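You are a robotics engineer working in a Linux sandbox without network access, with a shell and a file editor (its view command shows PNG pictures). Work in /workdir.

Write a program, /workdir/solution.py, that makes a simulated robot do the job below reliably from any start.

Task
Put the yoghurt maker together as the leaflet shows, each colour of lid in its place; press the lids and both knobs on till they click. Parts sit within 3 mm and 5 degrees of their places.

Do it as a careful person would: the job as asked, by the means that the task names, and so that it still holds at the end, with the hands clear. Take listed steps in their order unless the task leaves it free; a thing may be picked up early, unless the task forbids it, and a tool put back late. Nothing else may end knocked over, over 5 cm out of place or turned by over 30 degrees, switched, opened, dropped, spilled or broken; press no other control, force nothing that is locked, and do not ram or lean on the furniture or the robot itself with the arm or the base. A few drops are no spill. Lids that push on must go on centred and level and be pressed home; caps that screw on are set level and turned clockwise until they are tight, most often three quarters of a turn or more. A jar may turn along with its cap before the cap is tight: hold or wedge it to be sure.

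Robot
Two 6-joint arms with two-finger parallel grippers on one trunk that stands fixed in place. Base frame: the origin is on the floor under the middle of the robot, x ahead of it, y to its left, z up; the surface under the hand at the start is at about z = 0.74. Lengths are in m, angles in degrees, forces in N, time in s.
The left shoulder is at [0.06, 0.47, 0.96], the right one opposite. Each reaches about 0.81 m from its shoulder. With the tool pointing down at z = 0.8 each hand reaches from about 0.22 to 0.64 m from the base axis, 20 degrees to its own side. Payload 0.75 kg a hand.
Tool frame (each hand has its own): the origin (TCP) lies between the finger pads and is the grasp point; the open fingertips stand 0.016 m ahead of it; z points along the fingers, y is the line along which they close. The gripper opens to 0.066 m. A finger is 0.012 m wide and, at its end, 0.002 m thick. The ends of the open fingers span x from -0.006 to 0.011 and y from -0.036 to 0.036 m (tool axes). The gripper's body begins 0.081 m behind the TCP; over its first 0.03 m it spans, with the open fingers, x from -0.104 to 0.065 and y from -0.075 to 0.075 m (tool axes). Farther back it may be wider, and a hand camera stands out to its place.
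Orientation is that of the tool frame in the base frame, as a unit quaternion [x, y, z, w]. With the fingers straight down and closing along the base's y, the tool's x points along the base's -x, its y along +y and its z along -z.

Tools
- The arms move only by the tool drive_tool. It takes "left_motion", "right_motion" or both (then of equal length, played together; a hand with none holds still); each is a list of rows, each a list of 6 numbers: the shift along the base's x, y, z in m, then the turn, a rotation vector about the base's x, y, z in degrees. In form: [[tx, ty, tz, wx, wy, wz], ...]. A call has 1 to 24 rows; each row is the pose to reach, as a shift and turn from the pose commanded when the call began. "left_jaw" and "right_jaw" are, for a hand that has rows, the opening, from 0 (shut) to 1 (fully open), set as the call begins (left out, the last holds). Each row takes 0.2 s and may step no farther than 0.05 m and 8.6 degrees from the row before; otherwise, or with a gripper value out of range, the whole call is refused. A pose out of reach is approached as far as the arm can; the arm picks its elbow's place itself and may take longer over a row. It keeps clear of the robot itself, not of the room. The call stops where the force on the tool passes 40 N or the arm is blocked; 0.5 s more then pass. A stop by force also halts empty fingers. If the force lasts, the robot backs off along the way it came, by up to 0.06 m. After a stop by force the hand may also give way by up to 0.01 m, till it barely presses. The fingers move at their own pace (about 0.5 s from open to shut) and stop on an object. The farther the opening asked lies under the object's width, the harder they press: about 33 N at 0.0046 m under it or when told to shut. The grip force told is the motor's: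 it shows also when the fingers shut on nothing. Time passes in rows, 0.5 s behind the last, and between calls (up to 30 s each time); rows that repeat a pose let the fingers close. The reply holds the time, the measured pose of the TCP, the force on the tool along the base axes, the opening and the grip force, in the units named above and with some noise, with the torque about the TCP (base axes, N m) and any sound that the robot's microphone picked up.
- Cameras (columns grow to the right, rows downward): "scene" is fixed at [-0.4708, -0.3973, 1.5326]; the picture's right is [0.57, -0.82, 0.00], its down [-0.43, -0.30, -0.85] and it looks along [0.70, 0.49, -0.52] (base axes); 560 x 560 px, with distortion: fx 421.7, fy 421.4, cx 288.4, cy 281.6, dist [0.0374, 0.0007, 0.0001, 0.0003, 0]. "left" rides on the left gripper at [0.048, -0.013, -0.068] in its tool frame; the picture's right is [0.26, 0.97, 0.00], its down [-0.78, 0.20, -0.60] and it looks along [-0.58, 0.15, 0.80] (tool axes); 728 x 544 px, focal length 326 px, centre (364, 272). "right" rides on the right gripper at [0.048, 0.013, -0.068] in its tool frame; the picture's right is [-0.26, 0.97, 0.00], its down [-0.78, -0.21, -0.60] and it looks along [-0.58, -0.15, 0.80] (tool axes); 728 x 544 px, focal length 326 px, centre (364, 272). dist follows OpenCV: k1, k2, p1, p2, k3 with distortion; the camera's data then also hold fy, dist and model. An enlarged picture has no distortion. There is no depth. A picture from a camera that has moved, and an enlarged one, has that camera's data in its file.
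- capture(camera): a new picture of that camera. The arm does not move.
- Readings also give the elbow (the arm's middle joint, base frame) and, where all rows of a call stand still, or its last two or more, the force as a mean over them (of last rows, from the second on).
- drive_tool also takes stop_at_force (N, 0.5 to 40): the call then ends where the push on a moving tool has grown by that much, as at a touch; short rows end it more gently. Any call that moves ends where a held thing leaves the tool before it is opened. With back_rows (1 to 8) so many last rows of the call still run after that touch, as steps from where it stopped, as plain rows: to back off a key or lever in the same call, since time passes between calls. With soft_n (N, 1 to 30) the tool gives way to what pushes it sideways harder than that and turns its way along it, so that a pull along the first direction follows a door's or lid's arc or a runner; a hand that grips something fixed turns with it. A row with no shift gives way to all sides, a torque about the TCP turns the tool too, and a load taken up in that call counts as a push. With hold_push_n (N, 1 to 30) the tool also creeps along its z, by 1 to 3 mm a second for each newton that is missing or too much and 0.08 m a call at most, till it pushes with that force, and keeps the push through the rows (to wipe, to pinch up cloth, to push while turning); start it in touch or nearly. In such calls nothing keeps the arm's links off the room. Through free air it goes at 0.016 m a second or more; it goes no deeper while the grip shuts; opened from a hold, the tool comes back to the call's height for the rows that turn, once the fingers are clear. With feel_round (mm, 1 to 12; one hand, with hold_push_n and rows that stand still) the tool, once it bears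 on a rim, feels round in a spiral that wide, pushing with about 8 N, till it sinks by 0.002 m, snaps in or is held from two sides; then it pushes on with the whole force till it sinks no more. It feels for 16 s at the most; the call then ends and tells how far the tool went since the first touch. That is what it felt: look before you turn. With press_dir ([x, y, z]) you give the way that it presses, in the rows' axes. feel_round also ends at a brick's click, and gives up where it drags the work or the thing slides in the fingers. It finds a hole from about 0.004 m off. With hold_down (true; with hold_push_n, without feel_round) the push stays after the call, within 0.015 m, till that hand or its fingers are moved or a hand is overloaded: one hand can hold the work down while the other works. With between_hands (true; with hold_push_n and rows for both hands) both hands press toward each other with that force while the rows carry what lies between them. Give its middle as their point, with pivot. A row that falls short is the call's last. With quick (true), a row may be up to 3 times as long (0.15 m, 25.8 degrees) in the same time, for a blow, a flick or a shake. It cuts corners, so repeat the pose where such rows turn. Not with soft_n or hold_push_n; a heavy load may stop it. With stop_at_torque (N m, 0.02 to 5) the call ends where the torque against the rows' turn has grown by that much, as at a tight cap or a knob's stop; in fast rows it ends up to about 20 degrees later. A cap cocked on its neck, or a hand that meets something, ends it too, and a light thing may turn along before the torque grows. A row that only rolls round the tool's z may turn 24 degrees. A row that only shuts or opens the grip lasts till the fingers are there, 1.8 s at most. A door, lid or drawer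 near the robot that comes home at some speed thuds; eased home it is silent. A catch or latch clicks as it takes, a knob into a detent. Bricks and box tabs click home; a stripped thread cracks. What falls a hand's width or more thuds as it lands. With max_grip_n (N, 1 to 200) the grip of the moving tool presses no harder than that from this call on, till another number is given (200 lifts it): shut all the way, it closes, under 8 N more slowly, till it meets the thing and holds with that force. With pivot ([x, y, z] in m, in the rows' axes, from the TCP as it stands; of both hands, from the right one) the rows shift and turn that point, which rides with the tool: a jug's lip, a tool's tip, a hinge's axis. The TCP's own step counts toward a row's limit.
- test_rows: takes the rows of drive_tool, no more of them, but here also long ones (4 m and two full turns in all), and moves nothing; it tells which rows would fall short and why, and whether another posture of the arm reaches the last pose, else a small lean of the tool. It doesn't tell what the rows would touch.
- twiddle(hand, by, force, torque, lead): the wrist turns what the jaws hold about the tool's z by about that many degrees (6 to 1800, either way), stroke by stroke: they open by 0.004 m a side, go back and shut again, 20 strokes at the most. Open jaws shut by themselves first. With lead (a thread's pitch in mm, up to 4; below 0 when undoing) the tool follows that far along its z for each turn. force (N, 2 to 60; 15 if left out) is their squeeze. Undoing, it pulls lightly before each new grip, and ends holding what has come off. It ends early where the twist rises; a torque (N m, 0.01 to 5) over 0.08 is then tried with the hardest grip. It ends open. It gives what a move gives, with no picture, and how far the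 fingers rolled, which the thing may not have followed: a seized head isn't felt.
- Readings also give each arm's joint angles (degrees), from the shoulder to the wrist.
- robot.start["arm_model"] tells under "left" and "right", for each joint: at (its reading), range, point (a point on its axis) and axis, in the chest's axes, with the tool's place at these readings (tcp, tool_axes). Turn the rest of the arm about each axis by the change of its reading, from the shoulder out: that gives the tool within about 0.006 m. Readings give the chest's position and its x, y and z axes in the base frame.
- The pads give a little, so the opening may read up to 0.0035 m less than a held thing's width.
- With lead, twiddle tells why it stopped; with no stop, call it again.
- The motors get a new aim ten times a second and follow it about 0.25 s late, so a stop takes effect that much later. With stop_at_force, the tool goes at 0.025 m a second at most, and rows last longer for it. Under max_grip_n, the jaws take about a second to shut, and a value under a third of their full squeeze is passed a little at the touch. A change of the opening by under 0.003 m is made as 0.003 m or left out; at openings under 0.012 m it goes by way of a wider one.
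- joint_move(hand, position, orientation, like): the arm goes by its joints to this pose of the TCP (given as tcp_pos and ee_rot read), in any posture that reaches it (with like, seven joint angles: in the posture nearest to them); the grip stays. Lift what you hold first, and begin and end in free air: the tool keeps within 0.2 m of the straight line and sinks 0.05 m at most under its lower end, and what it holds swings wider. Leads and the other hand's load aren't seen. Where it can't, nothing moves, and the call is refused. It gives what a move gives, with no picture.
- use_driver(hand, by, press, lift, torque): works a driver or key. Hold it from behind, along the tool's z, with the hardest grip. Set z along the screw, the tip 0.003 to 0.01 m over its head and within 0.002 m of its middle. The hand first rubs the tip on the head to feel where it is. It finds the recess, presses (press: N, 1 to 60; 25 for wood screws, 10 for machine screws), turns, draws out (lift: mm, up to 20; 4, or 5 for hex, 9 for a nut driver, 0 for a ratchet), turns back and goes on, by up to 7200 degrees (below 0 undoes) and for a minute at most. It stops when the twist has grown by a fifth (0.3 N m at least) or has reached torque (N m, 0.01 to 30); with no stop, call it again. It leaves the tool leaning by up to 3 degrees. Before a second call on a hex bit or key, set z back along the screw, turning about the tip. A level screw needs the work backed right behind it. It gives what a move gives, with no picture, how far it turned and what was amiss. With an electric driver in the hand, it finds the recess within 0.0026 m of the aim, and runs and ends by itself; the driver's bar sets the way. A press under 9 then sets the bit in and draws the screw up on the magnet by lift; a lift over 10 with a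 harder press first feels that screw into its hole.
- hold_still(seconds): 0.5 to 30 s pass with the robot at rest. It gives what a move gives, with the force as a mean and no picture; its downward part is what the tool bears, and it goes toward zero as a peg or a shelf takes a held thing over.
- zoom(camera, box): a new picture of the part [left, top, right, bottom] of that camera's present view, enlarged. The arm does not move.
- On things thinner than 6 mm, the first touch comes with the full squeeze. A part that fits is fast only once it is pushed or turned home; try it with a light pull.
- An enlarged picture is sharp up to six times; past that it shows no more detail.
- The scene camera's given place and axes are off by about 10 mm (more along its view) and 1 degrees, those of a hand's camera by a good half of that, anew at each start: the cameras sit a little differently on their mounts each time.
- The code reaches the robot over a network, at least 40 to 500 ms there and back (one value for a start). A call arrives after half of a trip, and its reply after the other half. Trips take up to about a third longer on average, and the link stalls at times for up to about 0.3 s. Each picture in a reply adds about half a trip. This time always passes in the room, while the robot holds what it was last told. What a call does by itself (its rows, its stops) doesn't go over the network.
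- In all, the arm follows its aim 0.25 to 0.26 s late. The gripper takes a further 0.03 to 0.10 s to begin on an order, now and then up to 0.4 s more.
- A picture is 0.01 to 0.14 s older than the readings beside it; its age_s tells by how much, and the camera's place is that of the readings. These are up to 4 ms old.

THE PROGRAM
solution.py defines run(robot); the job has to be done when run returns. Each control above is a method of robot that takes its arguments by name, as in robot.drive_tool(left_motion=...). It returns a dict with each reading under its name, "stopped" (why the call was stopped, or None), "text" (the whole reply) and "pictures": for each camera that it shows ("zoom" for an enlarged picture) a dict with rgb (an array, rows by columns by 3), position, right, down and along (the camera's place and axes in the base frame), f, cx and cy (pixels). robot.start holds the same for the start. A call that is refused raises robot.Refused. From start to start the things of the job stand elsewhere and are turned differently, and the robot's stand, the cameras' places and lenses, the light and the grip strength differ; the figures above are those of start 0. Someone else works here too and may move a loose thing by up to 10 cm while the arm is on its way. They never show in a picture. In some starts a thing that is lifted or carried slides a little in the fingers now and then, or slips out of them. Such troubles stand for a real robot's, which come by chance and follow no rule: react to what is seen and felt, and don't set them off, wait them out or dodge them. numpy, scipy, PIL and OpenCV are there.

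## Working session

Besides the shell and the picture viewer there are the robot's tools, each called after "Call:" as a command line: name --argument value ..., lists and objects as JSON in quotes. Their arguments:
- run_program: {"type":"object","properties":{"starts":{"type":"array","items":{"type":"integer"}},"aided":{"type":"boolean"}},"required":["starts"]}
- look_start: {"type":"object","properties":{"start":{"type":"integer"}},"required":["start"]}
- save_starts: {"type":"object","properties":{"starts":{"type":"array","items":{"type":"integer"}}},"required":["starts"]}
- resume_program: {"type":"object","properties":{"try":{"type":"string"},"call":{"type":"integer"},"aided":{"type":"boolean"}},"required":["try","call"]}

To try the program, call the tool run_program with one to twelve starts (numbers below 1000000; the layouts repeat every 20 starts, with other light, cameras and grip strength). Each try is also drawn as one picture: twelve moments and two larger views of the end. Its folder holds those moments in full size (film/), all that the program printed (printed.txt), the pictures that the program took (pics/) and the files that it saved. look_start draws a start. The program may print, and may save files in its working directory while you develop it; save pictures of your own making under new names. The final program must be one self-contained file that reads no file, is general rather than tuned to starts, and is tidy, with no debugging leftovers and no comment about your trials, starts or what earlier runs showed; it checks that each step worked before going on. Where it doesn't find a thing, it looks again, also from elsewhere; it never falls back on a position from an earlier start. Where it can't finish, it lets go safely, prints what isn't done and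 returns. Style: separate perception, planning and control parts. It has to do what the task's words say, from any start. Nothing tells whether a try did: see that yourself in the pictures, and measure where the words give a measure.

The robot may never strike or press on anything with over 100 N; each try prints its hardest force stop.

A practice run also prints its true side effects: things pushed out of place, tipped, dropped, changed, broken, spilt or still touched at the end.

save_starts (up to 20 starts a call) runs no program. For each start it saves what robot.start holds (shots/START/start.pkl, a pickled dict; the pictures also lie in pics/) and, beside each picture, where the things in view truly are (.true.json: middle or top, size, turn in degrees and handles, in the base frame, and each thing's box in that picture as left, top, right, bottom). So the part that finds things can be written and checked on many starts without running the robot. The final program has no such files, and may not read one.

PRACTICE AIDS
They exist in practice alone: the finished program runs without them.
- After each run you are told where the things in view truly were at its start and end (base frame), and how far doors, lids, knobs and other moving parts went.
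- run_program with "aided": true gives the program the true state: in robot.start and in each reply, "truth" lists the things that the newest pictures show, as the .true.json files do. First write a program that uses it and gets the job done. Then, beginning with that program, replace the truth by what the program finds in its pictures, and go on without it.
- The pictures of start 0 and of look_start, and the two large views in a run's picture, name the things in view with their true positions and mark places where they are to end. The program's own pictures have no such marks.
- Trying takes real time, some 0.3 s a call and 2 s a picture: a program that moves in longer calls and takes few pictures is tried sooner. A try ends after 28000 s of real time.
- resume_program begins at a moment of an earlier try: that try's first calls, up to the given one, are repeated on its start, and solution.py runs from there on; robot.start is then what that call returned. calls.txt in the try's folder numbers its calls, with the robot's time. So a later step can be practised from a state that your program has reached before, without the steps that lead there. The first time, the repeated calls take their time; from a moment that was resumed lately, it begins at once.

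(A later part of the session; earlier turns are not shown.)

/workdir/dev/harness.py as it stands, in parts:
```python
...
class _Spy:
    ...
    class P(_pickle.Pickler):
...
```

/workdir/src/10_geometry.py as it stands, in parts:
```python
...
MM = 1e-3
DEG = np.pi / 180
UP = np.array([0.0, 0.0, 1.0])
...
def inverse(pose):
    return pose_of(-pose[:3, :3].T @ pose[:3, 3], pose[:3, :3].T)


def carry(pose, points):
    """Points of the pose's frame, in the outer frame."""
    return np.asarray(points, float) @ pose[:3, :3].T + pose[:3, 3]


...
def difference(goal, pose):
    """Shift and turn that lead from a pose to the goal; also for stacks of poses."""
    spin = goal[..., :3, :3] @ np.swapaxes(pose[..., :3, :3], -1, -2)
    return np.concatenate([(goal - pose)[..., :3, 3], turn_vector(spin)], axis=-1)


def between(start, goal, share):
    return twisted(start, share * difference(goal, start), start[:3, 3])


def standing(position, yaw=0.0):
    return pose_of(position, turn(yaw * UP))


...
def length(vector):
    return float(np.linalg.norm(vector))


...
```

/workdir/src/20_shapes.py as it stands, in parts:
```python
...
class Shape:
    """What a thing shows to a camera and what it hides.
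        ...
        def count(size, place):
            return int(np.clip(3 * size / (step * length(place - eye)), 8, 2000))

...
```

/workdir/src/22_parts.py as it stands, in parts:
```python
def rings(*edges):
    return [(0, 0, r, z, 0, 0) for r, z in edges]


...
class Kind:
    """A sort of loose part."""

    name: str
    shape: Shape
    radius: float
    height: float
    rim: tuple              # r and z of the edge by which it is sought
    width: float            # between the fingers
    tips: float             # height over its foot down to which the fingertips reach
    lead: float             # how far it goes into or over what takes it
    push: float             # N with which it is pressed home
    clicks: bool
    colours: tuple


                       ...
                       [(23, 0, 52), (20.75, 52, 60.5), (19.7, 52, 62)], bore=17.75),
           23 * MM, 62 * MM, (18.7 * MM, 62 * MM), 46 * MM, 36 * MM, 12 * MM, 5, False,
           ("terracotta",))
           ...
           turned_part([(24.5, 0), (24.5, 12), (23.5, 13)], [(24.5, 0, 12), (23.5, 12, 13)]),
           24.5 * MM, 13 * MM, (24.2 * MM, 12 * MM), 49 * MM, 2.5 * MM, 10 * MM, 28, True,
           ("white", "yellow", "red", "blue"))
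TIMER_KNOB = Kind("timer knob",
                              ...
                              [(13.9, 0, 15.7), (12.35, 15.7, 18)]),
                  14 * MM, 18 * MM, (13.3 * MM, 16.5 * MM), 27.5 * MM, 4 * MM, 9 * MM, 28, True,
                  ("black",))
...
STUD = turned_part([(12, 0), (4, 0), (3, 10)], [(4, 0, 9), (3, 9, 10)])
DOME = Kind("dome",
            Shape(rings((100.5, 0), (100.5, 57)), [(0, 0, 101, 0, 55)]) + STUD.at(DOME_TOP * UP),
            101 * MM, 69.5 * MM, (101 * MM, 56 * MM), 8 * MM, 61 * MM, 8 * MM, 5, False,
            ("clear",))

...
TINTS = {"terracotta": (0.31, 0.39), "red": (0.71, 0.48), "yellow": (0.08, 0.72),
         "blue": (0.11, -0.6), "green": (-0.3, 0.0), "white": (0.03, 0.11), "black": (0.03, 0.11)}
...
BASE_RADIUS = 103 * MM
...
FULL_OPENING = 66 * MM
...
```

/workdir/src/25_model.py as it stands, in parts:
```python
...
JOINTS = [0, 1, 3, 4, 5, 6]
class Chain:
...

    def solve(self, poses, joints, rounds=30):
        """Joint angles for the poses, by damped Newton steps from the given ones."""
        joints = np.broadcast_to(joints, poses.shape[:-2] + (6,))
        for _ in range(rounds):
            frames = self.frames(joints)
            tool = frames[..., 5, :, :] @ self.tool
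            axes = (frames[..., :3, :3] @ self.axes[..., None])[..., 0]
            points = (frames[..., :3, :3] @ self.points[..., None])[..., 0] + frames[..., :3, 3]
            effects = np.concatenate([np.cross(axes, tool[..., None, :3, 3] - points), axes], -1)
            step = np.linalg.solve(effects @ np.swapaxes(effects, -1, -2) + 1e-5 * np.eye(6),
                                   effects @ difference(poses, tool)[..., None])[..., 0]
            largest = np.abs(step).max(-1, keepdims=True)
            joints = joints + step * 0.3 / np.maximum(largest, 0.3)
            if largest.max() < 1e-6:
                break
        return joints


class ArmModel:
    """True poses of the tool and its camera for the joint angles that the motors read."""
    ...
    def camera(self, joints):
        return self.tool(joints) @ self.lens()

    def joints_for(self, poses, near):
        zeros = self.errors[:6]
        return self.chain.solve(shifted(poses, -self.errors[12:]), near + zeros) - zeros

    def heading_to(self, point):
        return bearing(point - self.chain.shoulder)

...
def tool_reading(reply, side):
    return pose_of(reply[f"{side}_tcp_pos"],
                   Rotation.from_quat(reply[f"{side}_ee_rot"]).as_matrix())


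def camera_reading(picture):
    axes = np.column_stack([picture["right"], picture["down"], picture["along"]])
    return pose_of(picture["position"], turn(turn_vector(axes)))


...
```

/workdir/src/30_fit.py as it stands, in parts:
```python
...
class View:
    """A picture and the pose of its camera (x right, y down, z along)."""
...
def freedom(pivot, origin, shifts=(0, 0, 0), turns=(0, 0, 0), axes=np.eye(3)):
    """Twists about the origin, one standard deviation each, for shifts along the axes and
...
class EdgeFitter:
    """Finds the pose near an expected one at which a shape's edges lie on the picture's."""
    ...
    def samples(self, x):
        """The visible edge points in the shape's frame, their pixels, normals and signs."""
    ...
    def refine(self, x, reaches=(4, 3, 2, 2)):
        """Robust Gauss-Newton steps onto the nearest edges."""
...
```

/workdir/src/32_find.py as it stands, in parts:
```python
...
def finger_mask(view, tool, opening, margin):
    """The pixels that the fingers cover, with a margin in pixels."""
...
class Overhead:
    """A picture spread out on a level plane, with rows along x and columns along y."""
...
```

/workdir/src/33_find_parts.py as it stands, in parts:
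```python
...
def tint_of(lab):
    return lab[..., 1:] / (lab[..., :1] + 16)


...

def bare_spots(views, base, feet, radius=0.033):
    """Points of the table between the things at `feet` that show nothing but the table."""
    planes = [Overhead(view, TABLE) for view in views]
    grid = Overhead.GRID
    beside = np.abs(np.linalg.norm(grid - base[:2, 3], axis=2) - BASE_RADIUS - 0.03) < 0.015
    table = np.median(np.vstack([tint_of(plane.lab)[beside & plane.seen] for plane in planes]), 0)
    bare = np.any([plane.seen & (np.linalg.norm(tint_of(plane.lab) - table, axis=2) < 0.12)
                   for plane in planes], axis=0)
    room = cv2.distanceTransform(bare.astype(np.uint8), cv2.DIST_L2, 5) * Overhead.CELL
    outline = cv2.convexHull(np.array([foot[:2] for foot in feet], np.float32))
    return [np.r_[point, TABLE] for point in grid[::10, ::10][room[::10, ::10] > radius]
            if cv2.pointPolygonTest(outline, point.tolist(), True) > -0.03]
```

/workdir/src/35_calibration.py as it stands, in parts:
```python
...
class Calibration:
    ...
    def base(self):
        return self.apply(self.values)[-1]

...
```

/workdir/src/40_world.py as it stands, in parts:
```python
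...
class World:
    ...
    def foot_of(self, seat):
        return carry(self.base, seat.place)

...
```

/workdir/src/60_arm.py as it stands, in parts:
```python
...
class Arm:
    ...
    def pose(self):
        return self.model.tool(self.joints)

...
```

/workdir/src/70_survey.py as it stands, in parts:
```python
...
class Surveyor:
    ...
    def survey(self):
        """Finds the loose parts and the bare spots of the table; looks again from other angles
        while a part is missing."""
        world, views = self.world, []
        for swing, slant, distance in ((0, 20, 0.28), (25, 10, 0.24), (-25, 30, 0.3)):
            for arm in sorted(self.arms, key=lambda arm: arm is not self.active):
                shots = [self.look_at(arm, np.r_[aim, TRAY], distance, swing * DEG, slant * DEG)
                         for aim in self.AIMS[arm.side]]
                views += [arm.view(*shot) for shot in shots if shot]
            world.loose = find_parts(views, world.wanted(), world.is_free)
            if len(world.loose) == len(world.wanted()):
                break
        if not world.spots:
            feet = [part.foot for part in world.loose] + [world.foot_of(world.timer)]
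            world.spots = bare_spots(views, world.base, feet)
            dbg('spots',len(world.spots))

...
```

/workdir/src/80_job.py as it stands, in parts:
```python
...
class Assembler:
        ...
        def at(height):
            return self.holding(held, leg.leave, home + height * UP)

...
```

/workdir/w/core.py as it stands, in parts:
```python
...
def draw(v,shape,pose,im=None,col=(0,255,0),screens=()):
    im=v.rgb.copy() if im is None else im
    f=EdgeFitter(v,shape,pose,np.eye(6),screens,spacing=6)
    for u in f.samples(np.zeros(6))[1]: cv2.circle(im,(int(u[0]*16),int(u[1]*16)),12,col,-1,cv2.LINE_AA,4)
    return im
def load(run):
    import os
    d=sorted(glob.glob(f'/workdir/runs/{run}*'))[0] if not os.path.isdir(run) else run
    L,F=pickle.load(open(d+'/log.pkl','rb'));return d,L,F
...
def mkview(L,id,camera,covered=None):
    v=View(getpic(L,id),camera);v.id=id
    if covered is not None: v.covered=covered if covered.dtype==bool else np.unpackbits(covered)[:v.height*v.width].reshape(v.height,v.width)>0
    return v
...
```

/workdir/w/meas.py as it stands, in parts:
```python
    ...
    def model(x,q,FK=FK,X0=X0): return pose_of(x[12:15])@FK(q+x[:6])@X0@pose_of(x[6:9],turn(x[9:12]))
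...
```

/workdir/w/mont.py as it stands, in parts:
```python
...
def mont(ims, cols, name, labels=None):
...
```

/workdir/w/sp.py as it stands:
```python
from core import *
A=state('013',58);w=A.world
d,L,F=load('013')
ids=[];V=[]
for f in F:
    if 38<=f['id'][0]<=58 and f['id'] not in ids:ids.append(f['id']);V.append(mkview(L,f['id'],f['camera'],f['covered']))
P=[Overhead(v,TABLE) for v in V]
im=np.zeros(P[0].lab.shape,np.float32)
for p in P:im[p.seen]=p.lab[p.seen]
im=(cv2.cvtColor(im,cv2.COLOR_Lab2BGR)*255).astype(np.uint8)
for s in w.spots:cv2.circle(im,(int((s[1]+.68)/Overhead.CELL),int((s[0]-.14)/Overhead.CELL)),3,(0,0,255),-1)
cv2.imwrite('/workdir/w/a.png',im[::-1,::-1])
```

```bash
cd /workdir; python3 - <<'E'
import sys;sys.path.insert(0,'w')
from core import *
d,L,F=load('013')
print({k:v for k,v in L[406]['r'].items() if k not in('truth','pictures','text') and not k.startswith(('left','right','chest'))})
print(L[406]['r']['text'][-300:])
print(L[0]['r'].keys())
for e in L[::-1]:
    if e['name']=='capture':print(e['r']['text'][:600]);print(e['r'].keys());print(e['r']['truth'] if isinstance(e['r']['truth'],dict) else e['r']['truth'][:3]);break
E
cat w/p1.py; cat w/s3.py | head -40; cat w/mont.py
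```

```text
{'stopped': None, 't': 674.4, 'heard': 'snap'}
force: 0.0
right_joint angles: [13.7, -16.0, 0.0, 121.5, -3.0, 73.5, -2.9]
right_elbow: [0.035, -0.4761, 1.2652]
left joints allow a turn about the tool's z of: [170.0, -170.0]
chest position: [-0.0005, -0.0001, 0.96]
chest axes: [[1.0, 0.0, 0.0005], [0.0, 1.0, 0.0], [-0.0005, 0.0, 1.0]]
heard: snap
dict_keys(['stopped', 'text', 't', 'left_tcp_pos', 'left_ee_rot', 'left_wrist_force', 'left_wrist_torque', 'left_opening', 'left_grip_force', 'left_joint angles', 'left_elbow', 'right_tcp_pos', 'right_ee_rot', 'right_wrist_force', 'right_wrist_torque', 'right_opening', 'right_grip_force', 'right_joint angles', 'right_elbow', 'chest position', 'chest axes', 'truth', 'arm_model', 'pictures'])
taken
dict_keys(['stopped', 'text', 'taken', 'truth', 'pictures'])
[{'name': 'yoghurt maker', 'centre': [0.462, 0.069, 0.768], 'size': [0.206, 0.25, 0.056], 'yaw': -89.0, 'tilt': 0, 'foot_top_z': [0.74, 0.796]}, {'name': 'stoneware jar', 'centre': [0.483, 0.135, 0.801], 'size': [0.046, 0.046, 0.062], 'yaw': -121.0, 'tilt': 0, 'foot_top_z': [0.77, 0.832]}, {'name': 'stoneware jar', 'centre': [0.428, 0.037, 0.801], 'size': [0.046, 0.046, 0.062], 'yaw': -150.0, 'tilt': 0, 'foot_top_z': [0.77, 0.832]}]
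from core import *
import json,time
def dbg(*a):pass
import core;core.dbg=dbg
def true_world(s):
    T=json.load(open(f'shots/{s}/pics/000_scene.true.json'))['things'];st=pickle.load(open(f'shots/{s}/start.pkl','rb'))
    w=World();mk=[t for t in T if t['name']=='yoghurt maker'][0];a=(mk['yaw']+90)*DEG
    w.base=standing(np.r_[mk['centre'][:2],.74]+.022*level(a),a);w.leaflet=pose_of(w.base[:3,3]+[0.13,0,0],LEAFLET_LEAN)
    P=np.array([t['centre'] for t in T if t['name']=='jar lid']);x0,y1=P[:,0].min(),P[:,1].max()
    for t in T:
        if t['name']=='stoneware jar':w.loose.append(Part(JAR,standing(np.r_[t['centre'][:2],t['foot_top_z'][0]]),'terracotta'))
        if 'dome' in t['name']:w.loose.append(Part(DOME,standing(np.r_[t['centre'][:2],.74]),'clear'))
    for (i,j),k,c in [((0,0),TIMER_KNOB,'black'),((2,0),DOME_KNOB,'green'),((0,1),LID,'red'),((0,2),LID,'yellow'),((0,3),LID,'blue'),((1,0),LID,'red'),((1,1),LID,'yellow'),((1,2),LID,'white'),((1,3),LID,'blue')]:
        w.loose.append(Part(k,standing([x0+.07*i,y1-.07*j,TRAY]),c))
    w.spots=[np.array([x,y,TABLE]) for x in np.arange(x0-.03,x0+.2,.015) for y in np.arange(y1+.05+.033,.3,.015)]
    return st,w
if __name__=='__main__':
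  for s in map(int,sys.argv[1:]):
    st,w=true_world(s);M=[ArmModel(st,h) for h in('left','right')];out=[];t0=time.time()
    for step in w.steps:
        while not all(x.filled for x in step):
            seat=next_seat(M,w,[x for x in step if not x.filled]);o=''
            for k in range(4):
                leg=plan_leg(M,w,seat)
                if leg is None:o+='NONE';seat.filled=True;break
                sw=wrapped(bearing(-leg.leave[:3,0])-leg.model.heading_to(leg.leave[:3,3]))/DEG
                gap=w.hand_gaps(leg.leave,wide_for(seat.kind),leg.part).min()/MM
                o+=f"{'LR'[M.index(leg.model)]}{(np.pi-tilt_of(leg.take))/DEG:.0f}"+(f"/{sw:.0f}/{gap:.0f}" if leg.spot is None else '>')
                w.spots.append(leg.part.foot.copy())
                if leg.spot is None:w.loose.remove(leg.part);seat.filled=True;break
                leg.part.pose=standing(leg.spot)
            else:seat.filled=True
            out.append(o)
        out.append('|')
    print(s,' '.join(out),round(time.time()-t0))
from core import *
import time
for run in sorted(glob.glob('runs/011*')):
    d,L,F=load(run);out,base,leaf,tour=pickle.load(open(d+'/survey.pkl','rb'))
    V=[mkview(L,*o) for o in out];T=L[0]['r']['truth']
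    P={k:np.array([t['centre'][:2] for t in T if t['name']==n]) for k,n in ((JAR,'stoneware jar'),(LID,'jar lid'),(DOME,'yoghurt maker dome'))}
    x0,y1=P[LID][:,0].min(),P[LID][:,1].max();P[TIMER_KNOB]=np.array([[x0,y1]]);P[DOME_KNOB]=np.array([[x0+.14,y1]])
    print(run)
    for k in (JAR,LID,TIMER_KNOB,DOME_KNOB,DOME):
        t=time.time();C=ring_centres(V if k is not DOME else V[-3:],k.rim,TRAY if k is not DOME else TABLE,25)
        C=np.array(C);D=np.linalg.norm(C[:,None,:2]-P[k][None],axis=2)
        print('  ',k.name,'rank',D.argmin(0),'dist',D.min(0)/MM,round(time.time()-t,1))
    ims=[]
    if '10' in run[-2:]:
      for v in V:
        im=v.rgb.copy();ims.append(cv2.resize(im[::-1,::-1],None,fx=.8,fy=.8,interpolation=cv2.INTER_AREA))
      mont(ims,3,'w/a.png',[v.id for v in V])
import pickle, numpy as np, sys
from PIL import Image, ImageDraw
def mont(ims, cols, name, labels=None):
    w=max(i.shape[1] for i in ims); h=max(i.shape[0] for i in ims)
    rows=(len(ims)+cols-1)//cols
    M=Image.new('RGB',(w*cols,h*rows))
    d=ImageDraw.Draw(M)
    for k,i in enumerate(ims):
        M.paste(Image.fromarray(i),((k%cols)*w,(k//cols)*h))
        if labels: d.text(((k%cols)*w+3,(k//cols)*h+3),str(labels[k]),fill=(0,255,0))
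    M.save(name)
if __name__=='__main__':
    S=[pickle.load(open(f'shots/{s}/start.pkl','rb')) for s in range(20)]
    for g in range(0,20,4):
        ims=[];lab=[]
        for s in range(g,g+4):
            for c in ['scene','left','right']:
                ims.append(S[s]['pictures'][c]['rgb']);lab.append(f'{s} {c}')
        mont(ims,3,f'w/m{g}.png',lab)
    import json
    for s in range(20):
        T=json.load(open(f'shots/{s}/pics/000_scene.true.json'))['things']
        print(s,S[s]['left_tcp_pos'],S[s]['right_tcp_pos'],S[s]['chest position'],S[s]['chest axes'][0])
        for t in T:
            if 'jar' not in t['name']: print('   ',t['name'],t['centre'],t['size'],t['yaw'],t['foot_top_z'])
        print('    jars',[tuple(t['centre']) for t in T if t['name'].endswith('jar')], set(t['name'] for t in T), set(tuple(t['size']) for t in T if 'jar' in t['name']))
        print('    lids',[tuple(t['centre']) for t in T if t['name'].endswith('lid')])
```

```bash
cd /workdir; rm -f w/a.png; python3 - <<'E'
import cv2,glob,numpy as np
ims=[]
for s in range(20):
    f=glob.glob(f'shots/{s}/pics/*scene.png')[0];im=cv2.imread(f)[170:420,130:500];cv2.putText(im,str(s),(5,20),0,.7,(0,0,255),2);ims.append(im)
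cv2.imwrite('w/a.png',np.vstack([np.hstack(ims[i*5:i*5+5]) for i in range(4)]))
E
```

```text
(no output)
```

View /workdir/w/a.png

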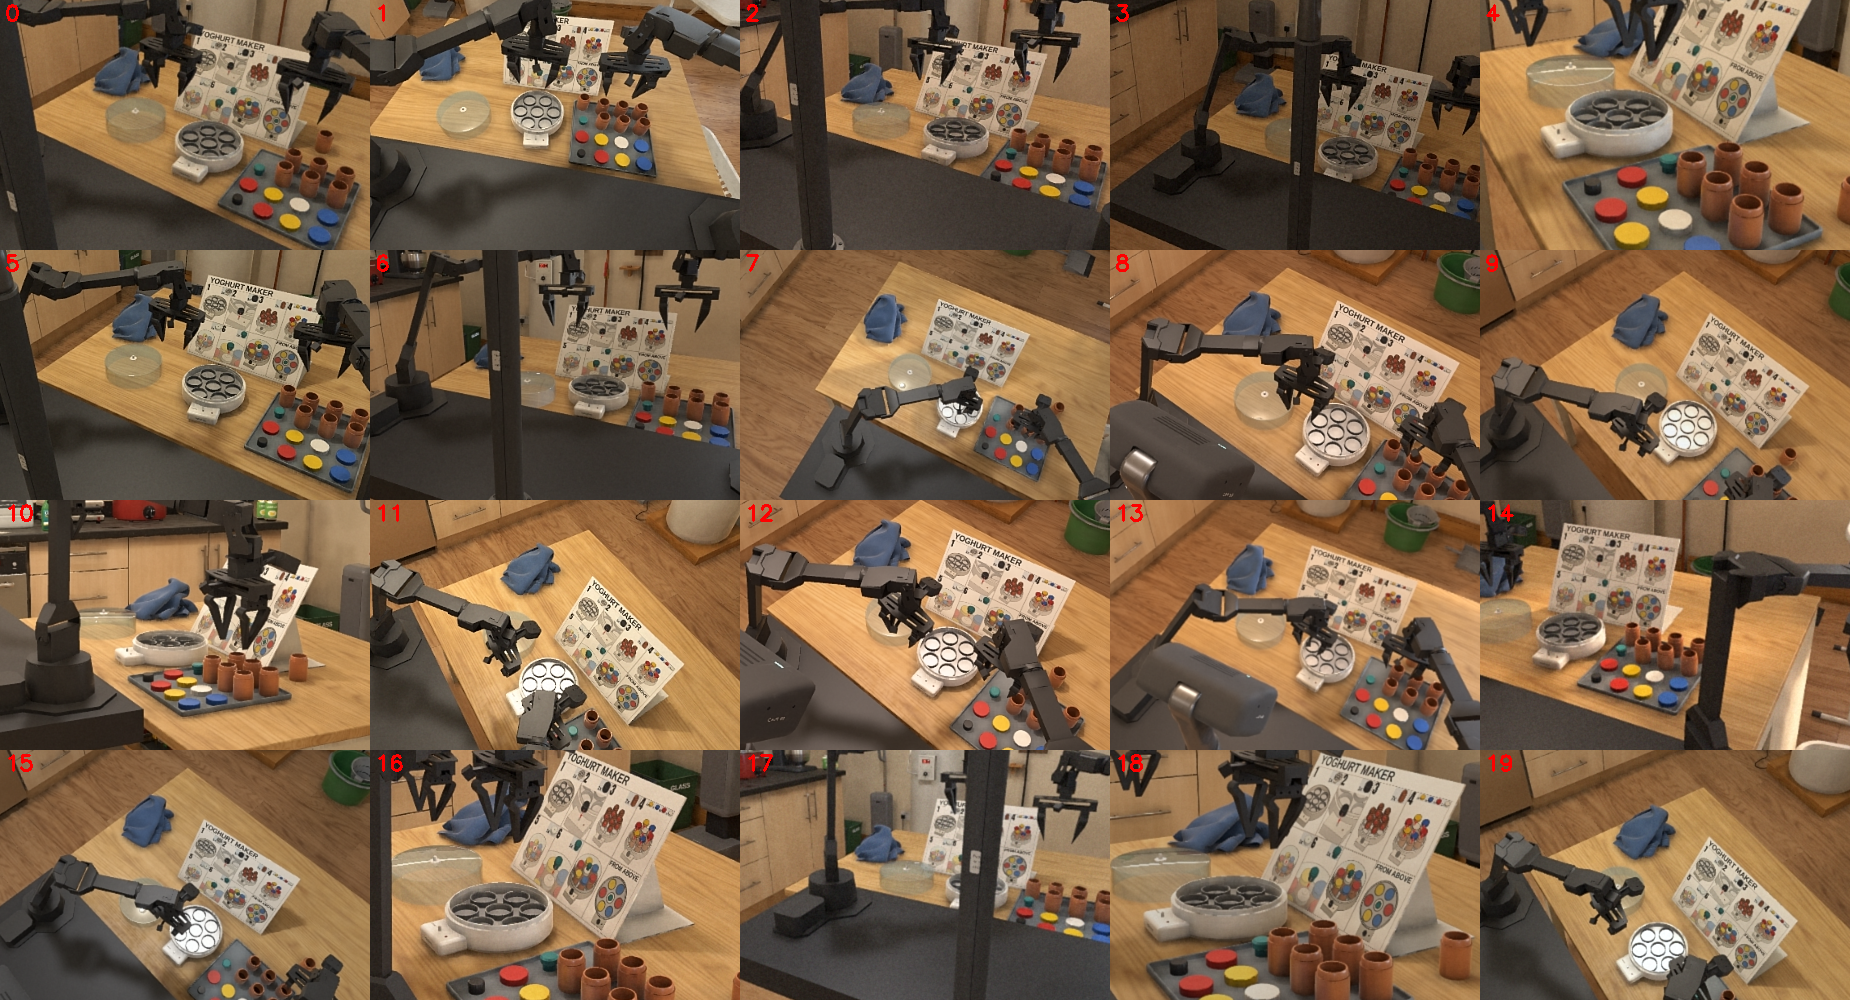

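```bash
cd /workdir; cat > w/dome2.py <<'E'
from core import *
d,L,F=load('013')
print([t for t in L[0]['r']['truth'] if 'dome' in t['name']],[t for t in L[585]['r']['truth'] if 'dome' in t['name']])
ims=[]
for f in F:
    if f['n'] in (535,546,554) and len(f['shape']['rings'])==len(DOME.shape.rings) and f['shape']['rings'][0,2]>.1:
        v=mkview(L,f['id'],f['camera']);P=f['fit']['pose'];print(f['n'],P[:3,3]/MM,v.eye/MM)
        im=draw(v,DOME.shape,P);ims+=[v.rgb[::-1,::-1],im[::-1,::-1]]
mont([np.ascontiguousarray(i) for i in ims],2,'w/a.png')
E
rm -f w/a.png; python3 w/dome2.py
```

```text
[{'name': 'yoghurt maker dome', 'centre': [0.475, 0.343, 0.775], 'size': [0.202, 0.202, 0.07], 'yaw': -169.0, 'tilt': 0, 'foot_top_z': [0.74, 0.809]}] [{'name': 'yoghurt maker dome', 'centre': [0.485, 0.068, 0.823], 'size': [0.202, 0.202, 0.07], 'yaw': 164.0, 'tilt': 0, 'foot_top_z': [0.788, 0.857]}]
535 [475.82 343.06 737.68] [410.22 357.59 919.96]
546 [463.98  99.9  856.8 ] [410.82 138.02 999.43]
554 [485.2   70.78 786.02] [ 412.67  136.43 1003.04]
```

View /workdir/w/a.png

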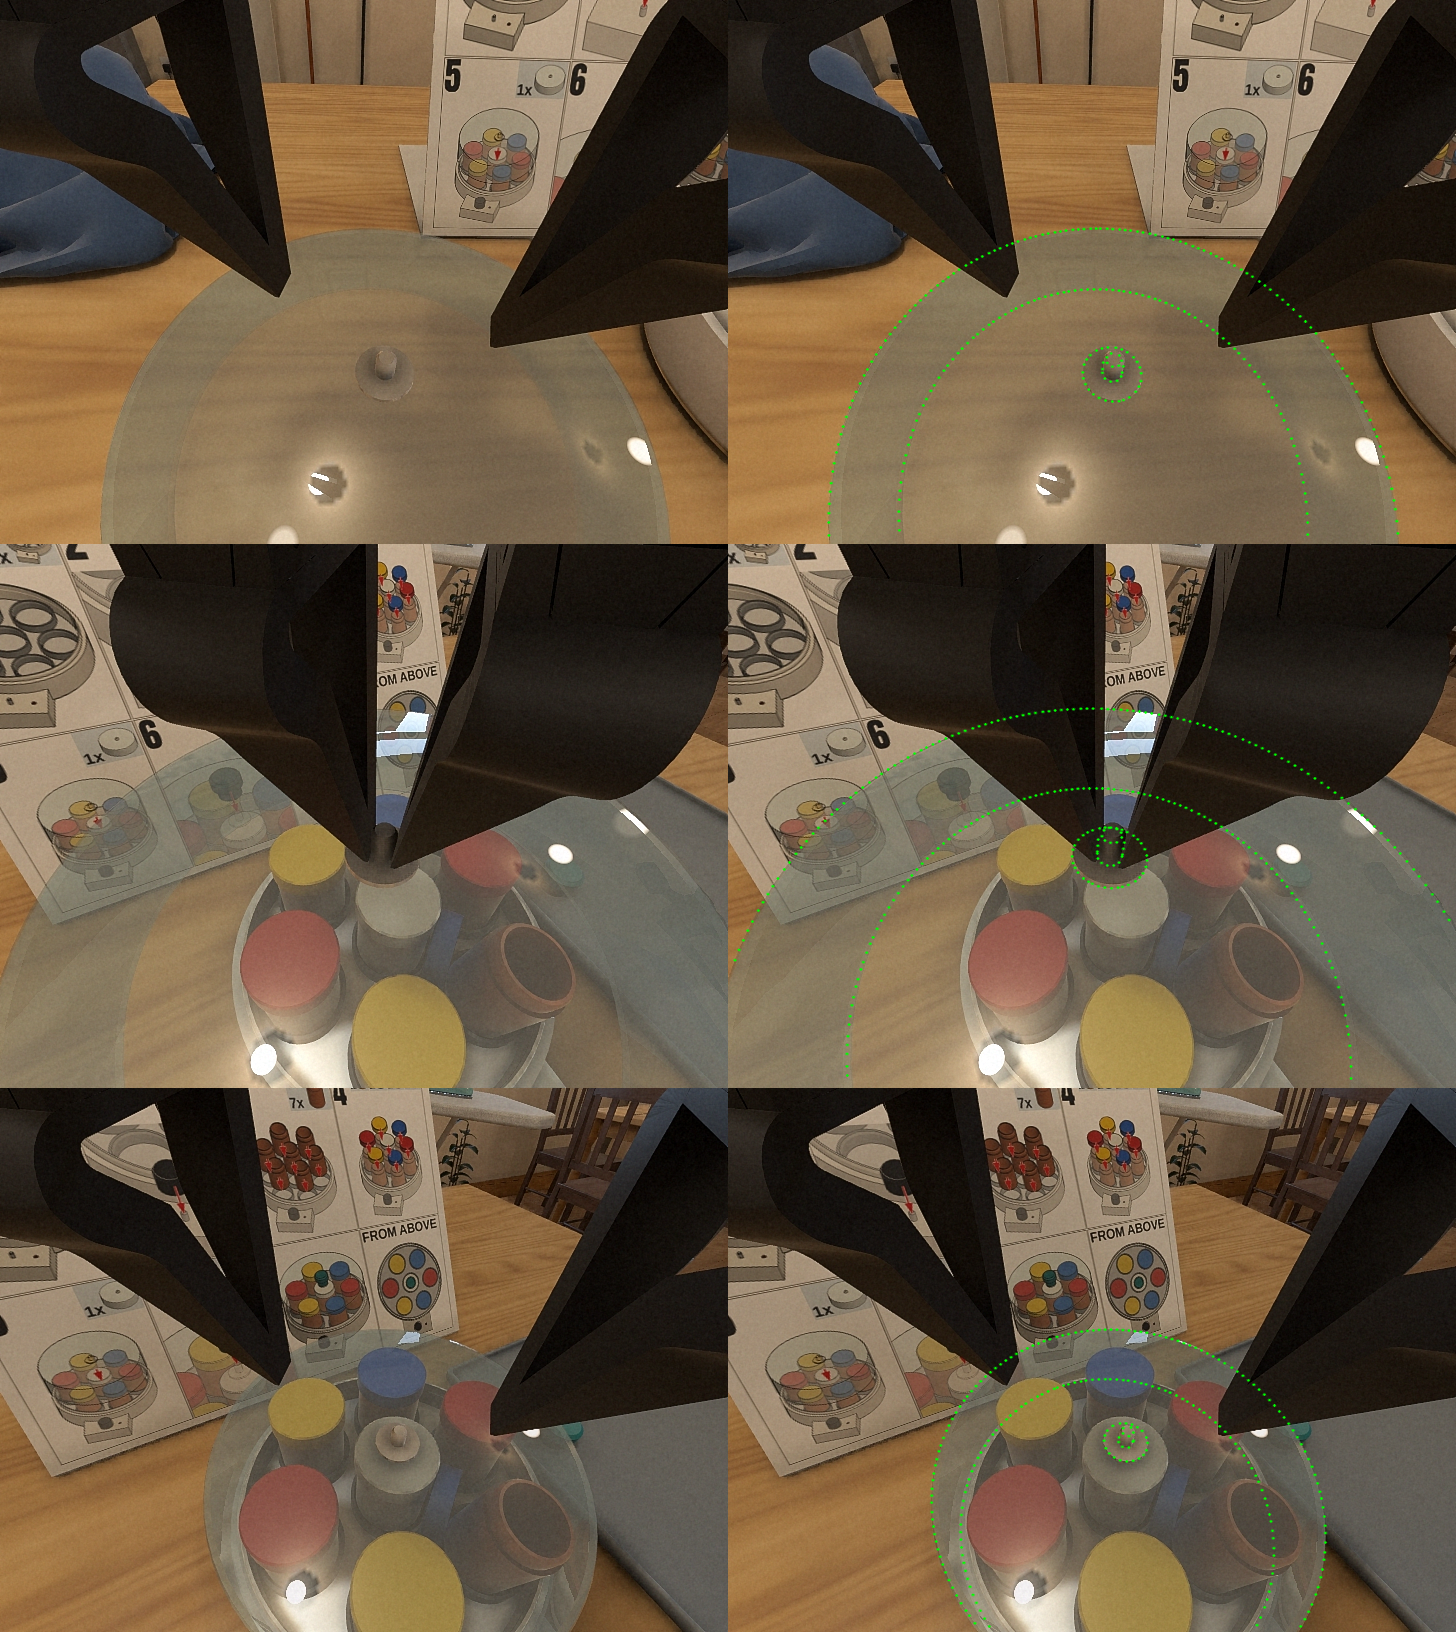

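```bash
cd /workdir; cat > w/dome3.py <<'E'
from core import *
d,L,F=load('013');S=[]
for f in F:
    if len(f['shape']['rings'])==len(DOME.shape.rings) and f['shape']['rings'][0,2]>.1 and f['n']!=546 and f['fit']['support']>.45:
        cov=[g['covered'] for g in F if g['id']==f['id'] and g['covered'] is not None][0]
        P=f['fit']['pose'][:3,3].copy();P[2]=.788 if f['n']>540 else .74
        if f['id'] not in [s[0].id for s in S]:S.append((mkview(L,f['id'],f['camera'],cov),P))
print([(v.id,np.round(v.eye-P,2)) for v,P in S])
def ev(rb,rt,zt,top=59.5):
    sh=Shape(rings((rb,0),(rt,zt)))+STUD.at(top*MM*UP);o=[]
    for v,P in S:
        f=EdgeFitter(v,sh,standing(P),freedom(P,P,[2*MM,2*MM,2.5*MM]),spacing=4).refine(np.zeros(3),(4,3,2,2));o.append(((f.pose[:3,3]-P)/MM,f.support))
    return np.array([a[0] for a in o]),np.array([a[1] for a in o])
for rb,rt,zt in [(100.5,100.5,57),(99.5,99.5,57),(99,99.5,57),(98.5,99.5,57),(99,100.5,55),(98.5,100.5,55),(98.5,100.5,54),(99.5,100.5,55),(99.5,101,54),(99,101,54),(98.5,101,53),(98,101,54)]:
    p,s=ev(rb,rt,zt);print(rb,rt,zt,'z',p[:,2],'sup',s,s.mean())
E
python3 w/dome3.py
```

```text
[((39, 'right'), array([-0.2 , -0.5 ,  0.27])), ((54, 'left'), array([-0.2 , -0.11,  0.27])), ((56, 'left'), array([-0.14,  0.03,  0.27])), ((58, 'left'), array([-0.  , -0.01,  0.27])), ((535, 'left'), array([-0.07,  0.01,  0.18])), ((554, 'left'), array([-0.07,  0.07,  0.22]))]
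100.5 100.5 57 z [-3.22 -1.98 -1.91 -2.59 -2.29 -1.74] sup [0.54 0.61 0.79 0.65 0.69 0.48] 0.6251684102979802
99.5 99.5 57 z [-3.02 -1.87  0.26 -0.42 -1.05 -0.32] sup [0.7  0.64 0.78 0.65 0.69 0.52] 0.6644598221542908
99 99.5 57 z [-2.78 -1.53  0.34 -0.45 -0.98 -0.48] sup [0.71 0.66 0.72 0.68 0.73 0.54] 0.6715435555807523
98.5 99.5 57 z [-2.5  -1.36  0.29 -0.48 -0.91 -0.53] sup [0.7  0.62 0.65 0.84 0.73 0.52] 0.6753935414225843
99 100.5 55 z [-2.21  0.79  0.05 -0.59 -0.35 -0.31] sup [0.87 0.76 0.79 0.66 0.8  0.59] 0.7443657595063785
98.5 100.5 55 z [-1.94  0.68  0.12 -0.64 -0.32 -0.35] sup [0.88 0.73 0.82 0.86 0.85 0.57] 0.7863631006393508
98.5 100.5 54 z [-1.29  0.92  0.91  0.44  0.63  0.47] sup [0.88 0.76 0.82 0.72 0.71 0.58] 0.7435116965409195
99.5 100.5 55 z [-2.35  0.82 -0.01 -0.55 -0.36 -0.32] sup [0.9  0.9  0.74 0.65 0.75 0.57] 0.7526947285103351
99.5 101 54 z [-1.7  -0.38 -0.31 -0.61 -0.   -0.31] sup [0.88 0.72 0.76 0.64 0.64 0.57] 0.7007096327724823
99 101 54 z [-1.6  -0.19 -0.21 -0.65  0.   -0.28] sup [0.9  0.76 0.83 0.66 0.7  0.57] 0.7358988611472433
98.5 101 53 z [-0.64  0.78  0.72  0.38  0.89  0.76] sup [0.74 0.67 0.77 0.71 0.66 0.49] 0.6731834442278108
98 101 54 z [-1.08  0.44  0.06 -0.59  0.09 -0.28] sup [0.9  0.71 0.8  0.89 0.79 0.63] 0.7876881222512959
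```

```bash
cd /workdir; python3 - <<'E'
import re
def sub(path,old,new,count=1):
    s=open(path).read();assert s.count(old)>=1,(path,old);open(path,'w').write(s.replace(old,new,count))
# kinds
sub('src/22_parts.py','''    push: float             # N with which it is pressed home
''','''    play: float             # how far it may sit off the middle of its seat
''')
sub('src/22_parts.py','36 * MM, 12 * MM, 5, False,','36 * MM, 12 * MM, 0.7 * MM, False,')
sub('src/22_parts.py','''2.5 * MM, 10 * MM, 28, True,
           ("white"''','''2.5 * MM, 10 * MM, 0, True,
           ("white"''')
sub('src/22_parts.py','9 * MM, 28, True,','9 * MM, 0, True,')
sub('src/22_parts.py','10 * MM, 28, True,','10 * MM, 0, True,')
sub('src/22_parts.py','''rings((100.5, 0), (100.5, 57)), [(0, 0, 101, 0, 55)])''','''rings((98.3, 0), (100.7, 54.5)), [(0, 0, 101, 0, 54)])''')
sub('src/22_parts.py','''(101 * MM, 56 * MM), 8 * MM, 61 * MM, 8 * MM, 5, False,
            ("clear",))''','''(100.7 * MM, 54.5 * MM), 8 * MM, 61 * MM, 8 * MM, 2.5 * MM,
            False, ("clear",))''')
# chain effects
sub('src/25_model.py','''    def solve(self, poses, joints, rounds=30):
        """Joint angles for the poses, by damped Newton steps from the given ones."""
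        joints = np.broadcast_to(joints, poses.shape[:-2] + (6,))
        for _ in range(rounds):
            frames = self.frames(joints)
            tool = frames[..., 5, :, :] @ self.tool
            axes = (frames[..., :3, :3] @ self.axes[..., None])[..., 0]
            points = (frames[..., :3, :3] @ self.points[..., None])[..., 0] + frames[..., :3, 3]
            effects = np.concatenate([np.cross(axes, tool[..., None, :3, 3] - points), axes], -1)
''','''    def effects(self, joints):
        """The tool's pose, and the twist that each joint gives it."""
        frames = self.frames(joints)
        tool = frames[..., 5, :, :] @ self.tool
        axes = (frames[..., :3, :3] @ self.axes[..., None])[..., 0]
        points = (frames[..., :3, :3] @ self.points[..., None])[..., 0] + frames[..., :3, 3]
        return tool, np.concatenate([np.cross(axes, tool[..., None, :3, 3] - points), axes], -1)

    def solve(self, poses, joints, rounds=30):
        """Joint angles for the poses, by damped Newton steps from the given ones."""
        joints = np.broadcast_to(joints, poses.shape[:-2] + (6,))
        for _ in range(rounds):
            tool, effects = self.effects(joints)
''')
sub('src/25_model.py','''    def heading_to(self, point):''','''    def levers(self, joints, point):
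        """How each joint moves a point that is given in the tool's frame."""
        tool, effects = self.chain.effects(joints + self.errors[:6])
        return effects[:, :3] + np.cross(effects[:, 3:], tool[:3, :3] @ point)

    def heading_to(self, point):''')
# bare spots
sub('src/33_find_parts.py','''def bare_spots(views, base, feet, radius=0.033):''','''def bare_spots(views, feet, radius=0.033):''')
sub('src/33_find_parts.py','''    beside = np.abs(np.linalg.norm(grid - base[:2, 3], axis=2) - BASE_RADIUS - 0.03) < 0.015
    table = np.median(np.vstack([tint_of(plane.lab)[beside & plane.seen] for plane in planes]), 0)
    bare = np.any([plane.seen & (np.linalg.norm(tint_of(plane.lab) - table, axis=2) < 0.12)
                   for plane in planes], axis=0)
''','''    tints = [tint_of(plane.lab) for plane in planes]
    mosaic = np.select([plane.seen[..., None] for plane in planes], tints, np.nan)
    table = np.nanmedian(mosaic, axis=(0, 1))
    bare = np.any([plane.seen & (np.linalg.norm(tint - table, axis=2) < 0.12)
                   for plane, tint in zip(planes, tints)], axis=0)
''')
sub('src/70_survey.py','bare_spots(views, world.base, feet)','bare_spots(views, feet)')
sub('w/sp.py','for s in w.spots:','for s in bare_spots(V,[p.foot for p in w.loose]+[w.foot_of(w.timer)]):')
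E
rm -f w/a.png; python3 w/sp.py
```

```text
(no output)
```

View /workdir/w/a.png

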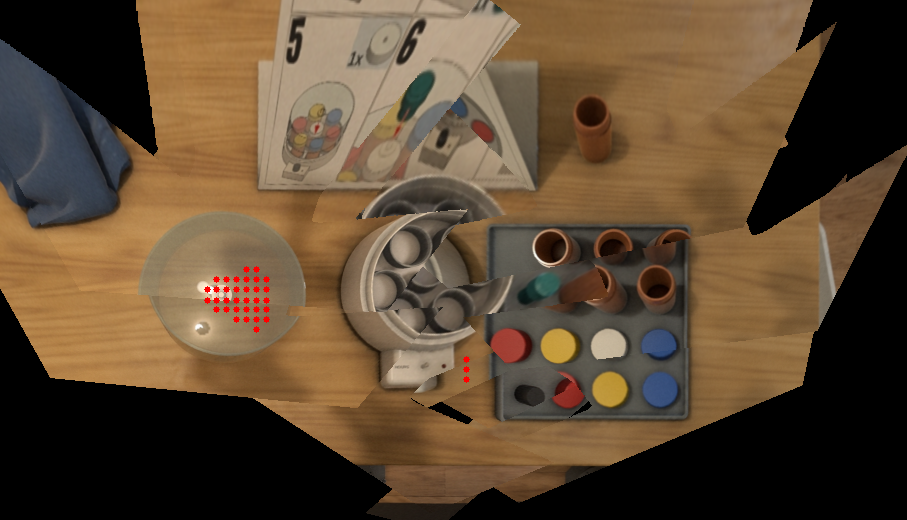

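```bash
cd /workdir; cat >> w/sp.py <<'E'
T=[tint_of(p.lab) for p in P];M=np.select([p.seen[...,None] for p in P],T,np.nan);t=np.nanmedian(M,(0,1));print(t)
for v,p,tt in zip(V,P,T):
    print(v.id,[tt[int((x-.14)/Overhead.CELL),int((y+.68)/Overhead.CELL)] for x,y in ((.3,.2),(.62,-.35),(.62,.35),(.27,-.1),(.43,-.205)) if p.seen[int((x-.14)/Overhead.CELL),int((y+.68)/Overhead.CELL)]])
D=np.min([np.where(p.seen,np.linalg.norm(a-t,axis=2),1) for p,a in zip(P,T)],0)
cv2.imwrite('/workdir/w/a.png',np.vstack([im[::-1,::-1],cv2.applyColorMap(np.clip(D*255/.4,0,255).astype(np.uint8),cv2.COLORMAP_JET)[::-1,::-1]]))
E
rm -f w/a.png; python3 w/sp.py
```

```text
[0.11 0.36]
(39, 'right') [array([0.16, 0.5 ], dtype=float32), array([0.16, 0.44], dtype=float32), array([-0.01,  0.11], dtype=float32)]
(52, 'left') [array([0.19, 0.52], dtype=float32)]
(41, 'right') [array([0.15, 0.48], dtype=float32), array([-0.01,  0.11], dtype=float32)]
(49, 'right') [array([0.14, 0.43], dtype=float32), array([-0.01,  0.11], dtype=float32)]
(54, 'left') [array([0.18, 0.47], dtype=float32), array([0.45, 0.58], dtype=float32), array([0.02, 0.28], dtype=float32)]
(47, 'right') [array([0.15, 0.45], dtype=float32), array([0.  , 0.11], dtype=float32)]
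(43, 'right') [array([0.17, 0.49], dtype=float32)]
(56, 'left') [array([0.03, 0.28], dtype=float32)]
(58, 'left') [array([0.18, 0.5 ], dtype=float32)]
```

View /workdir/w/a.png

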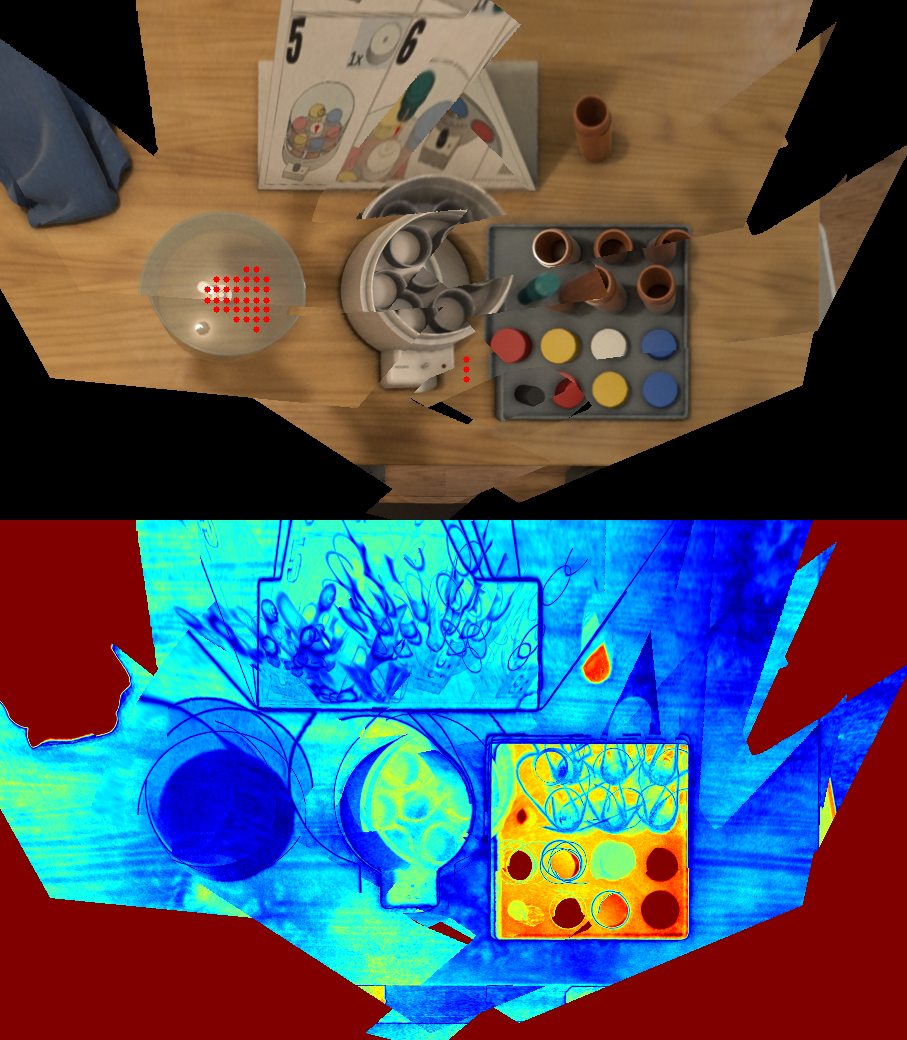

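```bash
cd /workdir; cat > dev/sub.py <<'E'
def sub(path,old,new,count=1):
    s=open(path).read();assert s.count(old)>=1,(path,old);open(path,'w').write(s.replace(old,new,count))
E
python3 - <<'E'
import sys;sys.path.insert(0,'dev')
from sub import sub
sub('src/33_find_parts.py','''    mosaic = np.select([plane.seen[..., None] for plane in planes], tints, np.nan)
    table = np.nanmedian(mosaic, axis=(0, 1))
''','''    samples = np.vstack([tint[plane.seen][::200] for plane, tint in zip(planes, tints)])
    vivid = samples[np.linalg.norm(samples - TINTS["white"], axis=1) > 0.2]
    table = np.median(vivid, axis=0)
''')
E
cat > src/60_arm.py <<'E'
# ---------------------------------------------------------------------------
# Control: one arm, moved by true poses.
# ---------------------------------------------------------------------------


class Arm:
    """Moves a hand along true poses, making up for the friction in its soft joints."""

    # A joint sticks while its command lies within SLACK of where it is, less SAG.
    SLACK = np.array([0.25, 0.65, 0.5, 0.2, 0.2, 0.2]) * DEG
    SAG = np.array([0, 1.0, 0.6, 0, 0, 0]) * DEG
    STIFFNESS = np.array([77, 260, 280, 55, 76, 50])    # N m a radian
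    SHOULDER, WRIST = [1], [3, 4]
    MOST_ROWS = 24

    def __init__(self, robot, side):
        self.robot, self.side = robot, side
        self.model = ArmModel(robot.start, side)
        self.slack = np.zeros(6)
        self.fingers_known = False
        self.sounds = ""
        self.note(robot.start)

    def note(self, reply):
        self.reply = reply
        self.sounds += str(reply.get("heard", ""))
        self.opening = reply[f"{self.side}_opening"]
        self.joints = self.model.chain.solve(
            tool_reading(reply, self.side), np.radians(reply[f"{self.side}_joint angles"])[JOINTS])

    @property
    def pose(self):
        return self.model.tool(self.joints)

    def call(self, rows, opening=None, **options):
        """One call of drive_tool; the rows are twists in m and radians."""
        if opening is not None:
            options[f"{self.side}_jaw"] = float(np.clip(opening / FULL_OPENING, 0, 1))
        options[f"{self.side}_motion"] = (np.array(rows) / np.repeat([1, DEG], 3)).tolist()
        self.note(self.robot.drive_tool(**options))

    def drive(self, path, torques=0.0, **options):
        """Drives through joint angles, one set a row, with the torques on top. A joint that is to
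        stand still is told the middle of its slack. Tells whether the arm was not stopped."""
        joints, slack, commands = self.joints, self.slack, []
        for target in path:
            step, joints = target - joints, target
            slack = np.clip(slack + 4 * step, -self.SLACK, self.SLACK) * (np.abs(step) > 1e-5)
            commands.append(joints - self.SAG + slack)
        forward = self.model.chain.forward
        self.call(difference(forward(np.array(commands) + torques / self.STIFFNESS),
                             forward(self.joints - self.SAG + self.slack)), **options)
        self.slack = np.clip(slack + joints - self.joints, -self.SLACK, self.SLACK)
        return not self.reply["stopped"]

    def path(self, goals, pace):
        """Joint angles along straight lines through the goals, easing off at each; `pace` is the
        longest step of a row."""
        path, start = [self.joints], self.pose
        for goal in goals:
            twist = difference(goal, start)
            count = int(1.5 * max(length(twist[:3]) / pace, length(twist[3:]) / (6 * DEG))) + 1
            for share in np.arange(1, count + 1) / count:
                pose = between(start, goal, share ** 2 * (3 - 2 * share))
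                path.append(self.model.joints_for(pose, path[-1]))
            start = goal
        return path[1:]

    def move(self, *goals, pace=0.03, rest=0, **options):
        """Moves through the goals, and waits `rest` rows. Tells whether it was not stopped."""
        path = self.path(goals, pace)
        path += path[-1:] * rest
        parts = np.array_split(np.array(path), -(-len(path) // self.MOST_ROWS))
        return all(self.drive(part, **options) for part in parts)

    def turned(self, which, point, target):
        """Joint angles, changed in these joints alone, that bring a point of the tool to the
        target; with a single joint, to its height."""
        joints, axes = self.joints.copy(), slice(3 - len(which), 3)
        for _ in range(2):
            miss = target - carry(self.model.tool(joints), point)
            joints[which] += np.linalg.solve(self.model.levers(joints, point)[which, axes].T,
                                             miss[axes])
        return joints

    def dip(self, point, height):
        """Brings a point of the tool to this height by the shoulder alone, whose arc is true
        however the other joints stick."""
        self.drive(np.linspace(self.joints, self.turned(self.SHOULDER, point, height * UP), 3)[1:])

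    def aim(self, point, target, within, fallback):
        """Turns the wrist till a dip would bring the point to the target. Where the wrist alone
        cannot do it, the whole arm first goes to the pose `fallback`."""
        for _ in range(8):
            low = self.turned(self.SHOULDER, point, target)
            if length(carry(self.model.tool(low), point) - target) < within:
                return True
            joints = self.turned(self.SHOULDER + self.WRIST, point, target)
            joints[self.SHOULDER] = self.joints[self.SHOULDER]
            if np.abs(joints - self.joints).max() < 1.5 * DEG:
                self.drive([joints])
            else:
                self.move(fallback, pace=0.01)
        return False

    def settle(self, goal, point, within):
        """Nudges till a point of the tool is where the goal has it, and tells whether it is."""
        target = carry(goal, point)
        for _ in range(4):
            if not self.aim(point, target, within, goal):
                break
            if abs(carry(self.pose, point)[2] - target[2]) > within:
                self.dip(point, target[2])
            if np.abs(carry(self.pose, point) - target).max() < within:
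                return True
        return False

    def press(self, goal, point, force):
        """Goes to the goal, pushes straight down at a point of the tool, and lets up again.
        A command that merely lay deeper would push outward as much as down."""
        path = self.path([goal], 0.006)
        shares = [0] * len(path) + [0.2, 0.4, 0.6, 0.8, 1, 1, 1, 1, 0.6, 0.3, 0]
        torques = np.outer(shares, self.model.levers(path[-1], point) @ (-force * UP))
        self.drive(path + path[-1:] * (len(shares) - len(path)), torques)

    def set_opening(self, opening):
        self.call(np.zeros((1, 6)), opening)

    def picture(self):
        """A new picture of the hand's camera, and the joint angles at which it was taken."""
        picture = self.robot.capture(camera=self.side)["pictures"][self.side]
        reading = camera_reading(picture) @ inverse(self.model.mount)
        return picture, self.model.chain.solve(reading, self.joints)

    def view(self, picture, joints):
        view = View(picture, self.model.camera(joints))
        view.tool = self.model.tool(joints)
        view.covered = finger_mask(view, view.tool, self.opening, 4 if self.fingers_known else 25)
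        return view

    def look(self):
        return self.view(*self.picture())


E
rm -f w/a.png; python3 w/sp.py >/dev/null; python3 -c "
import cv2;im=cv2.imread('/workdir/w/a.png');cv2.imwrite('/workdir/w/a.png',im[:520])"
```

```text
(no output)
```

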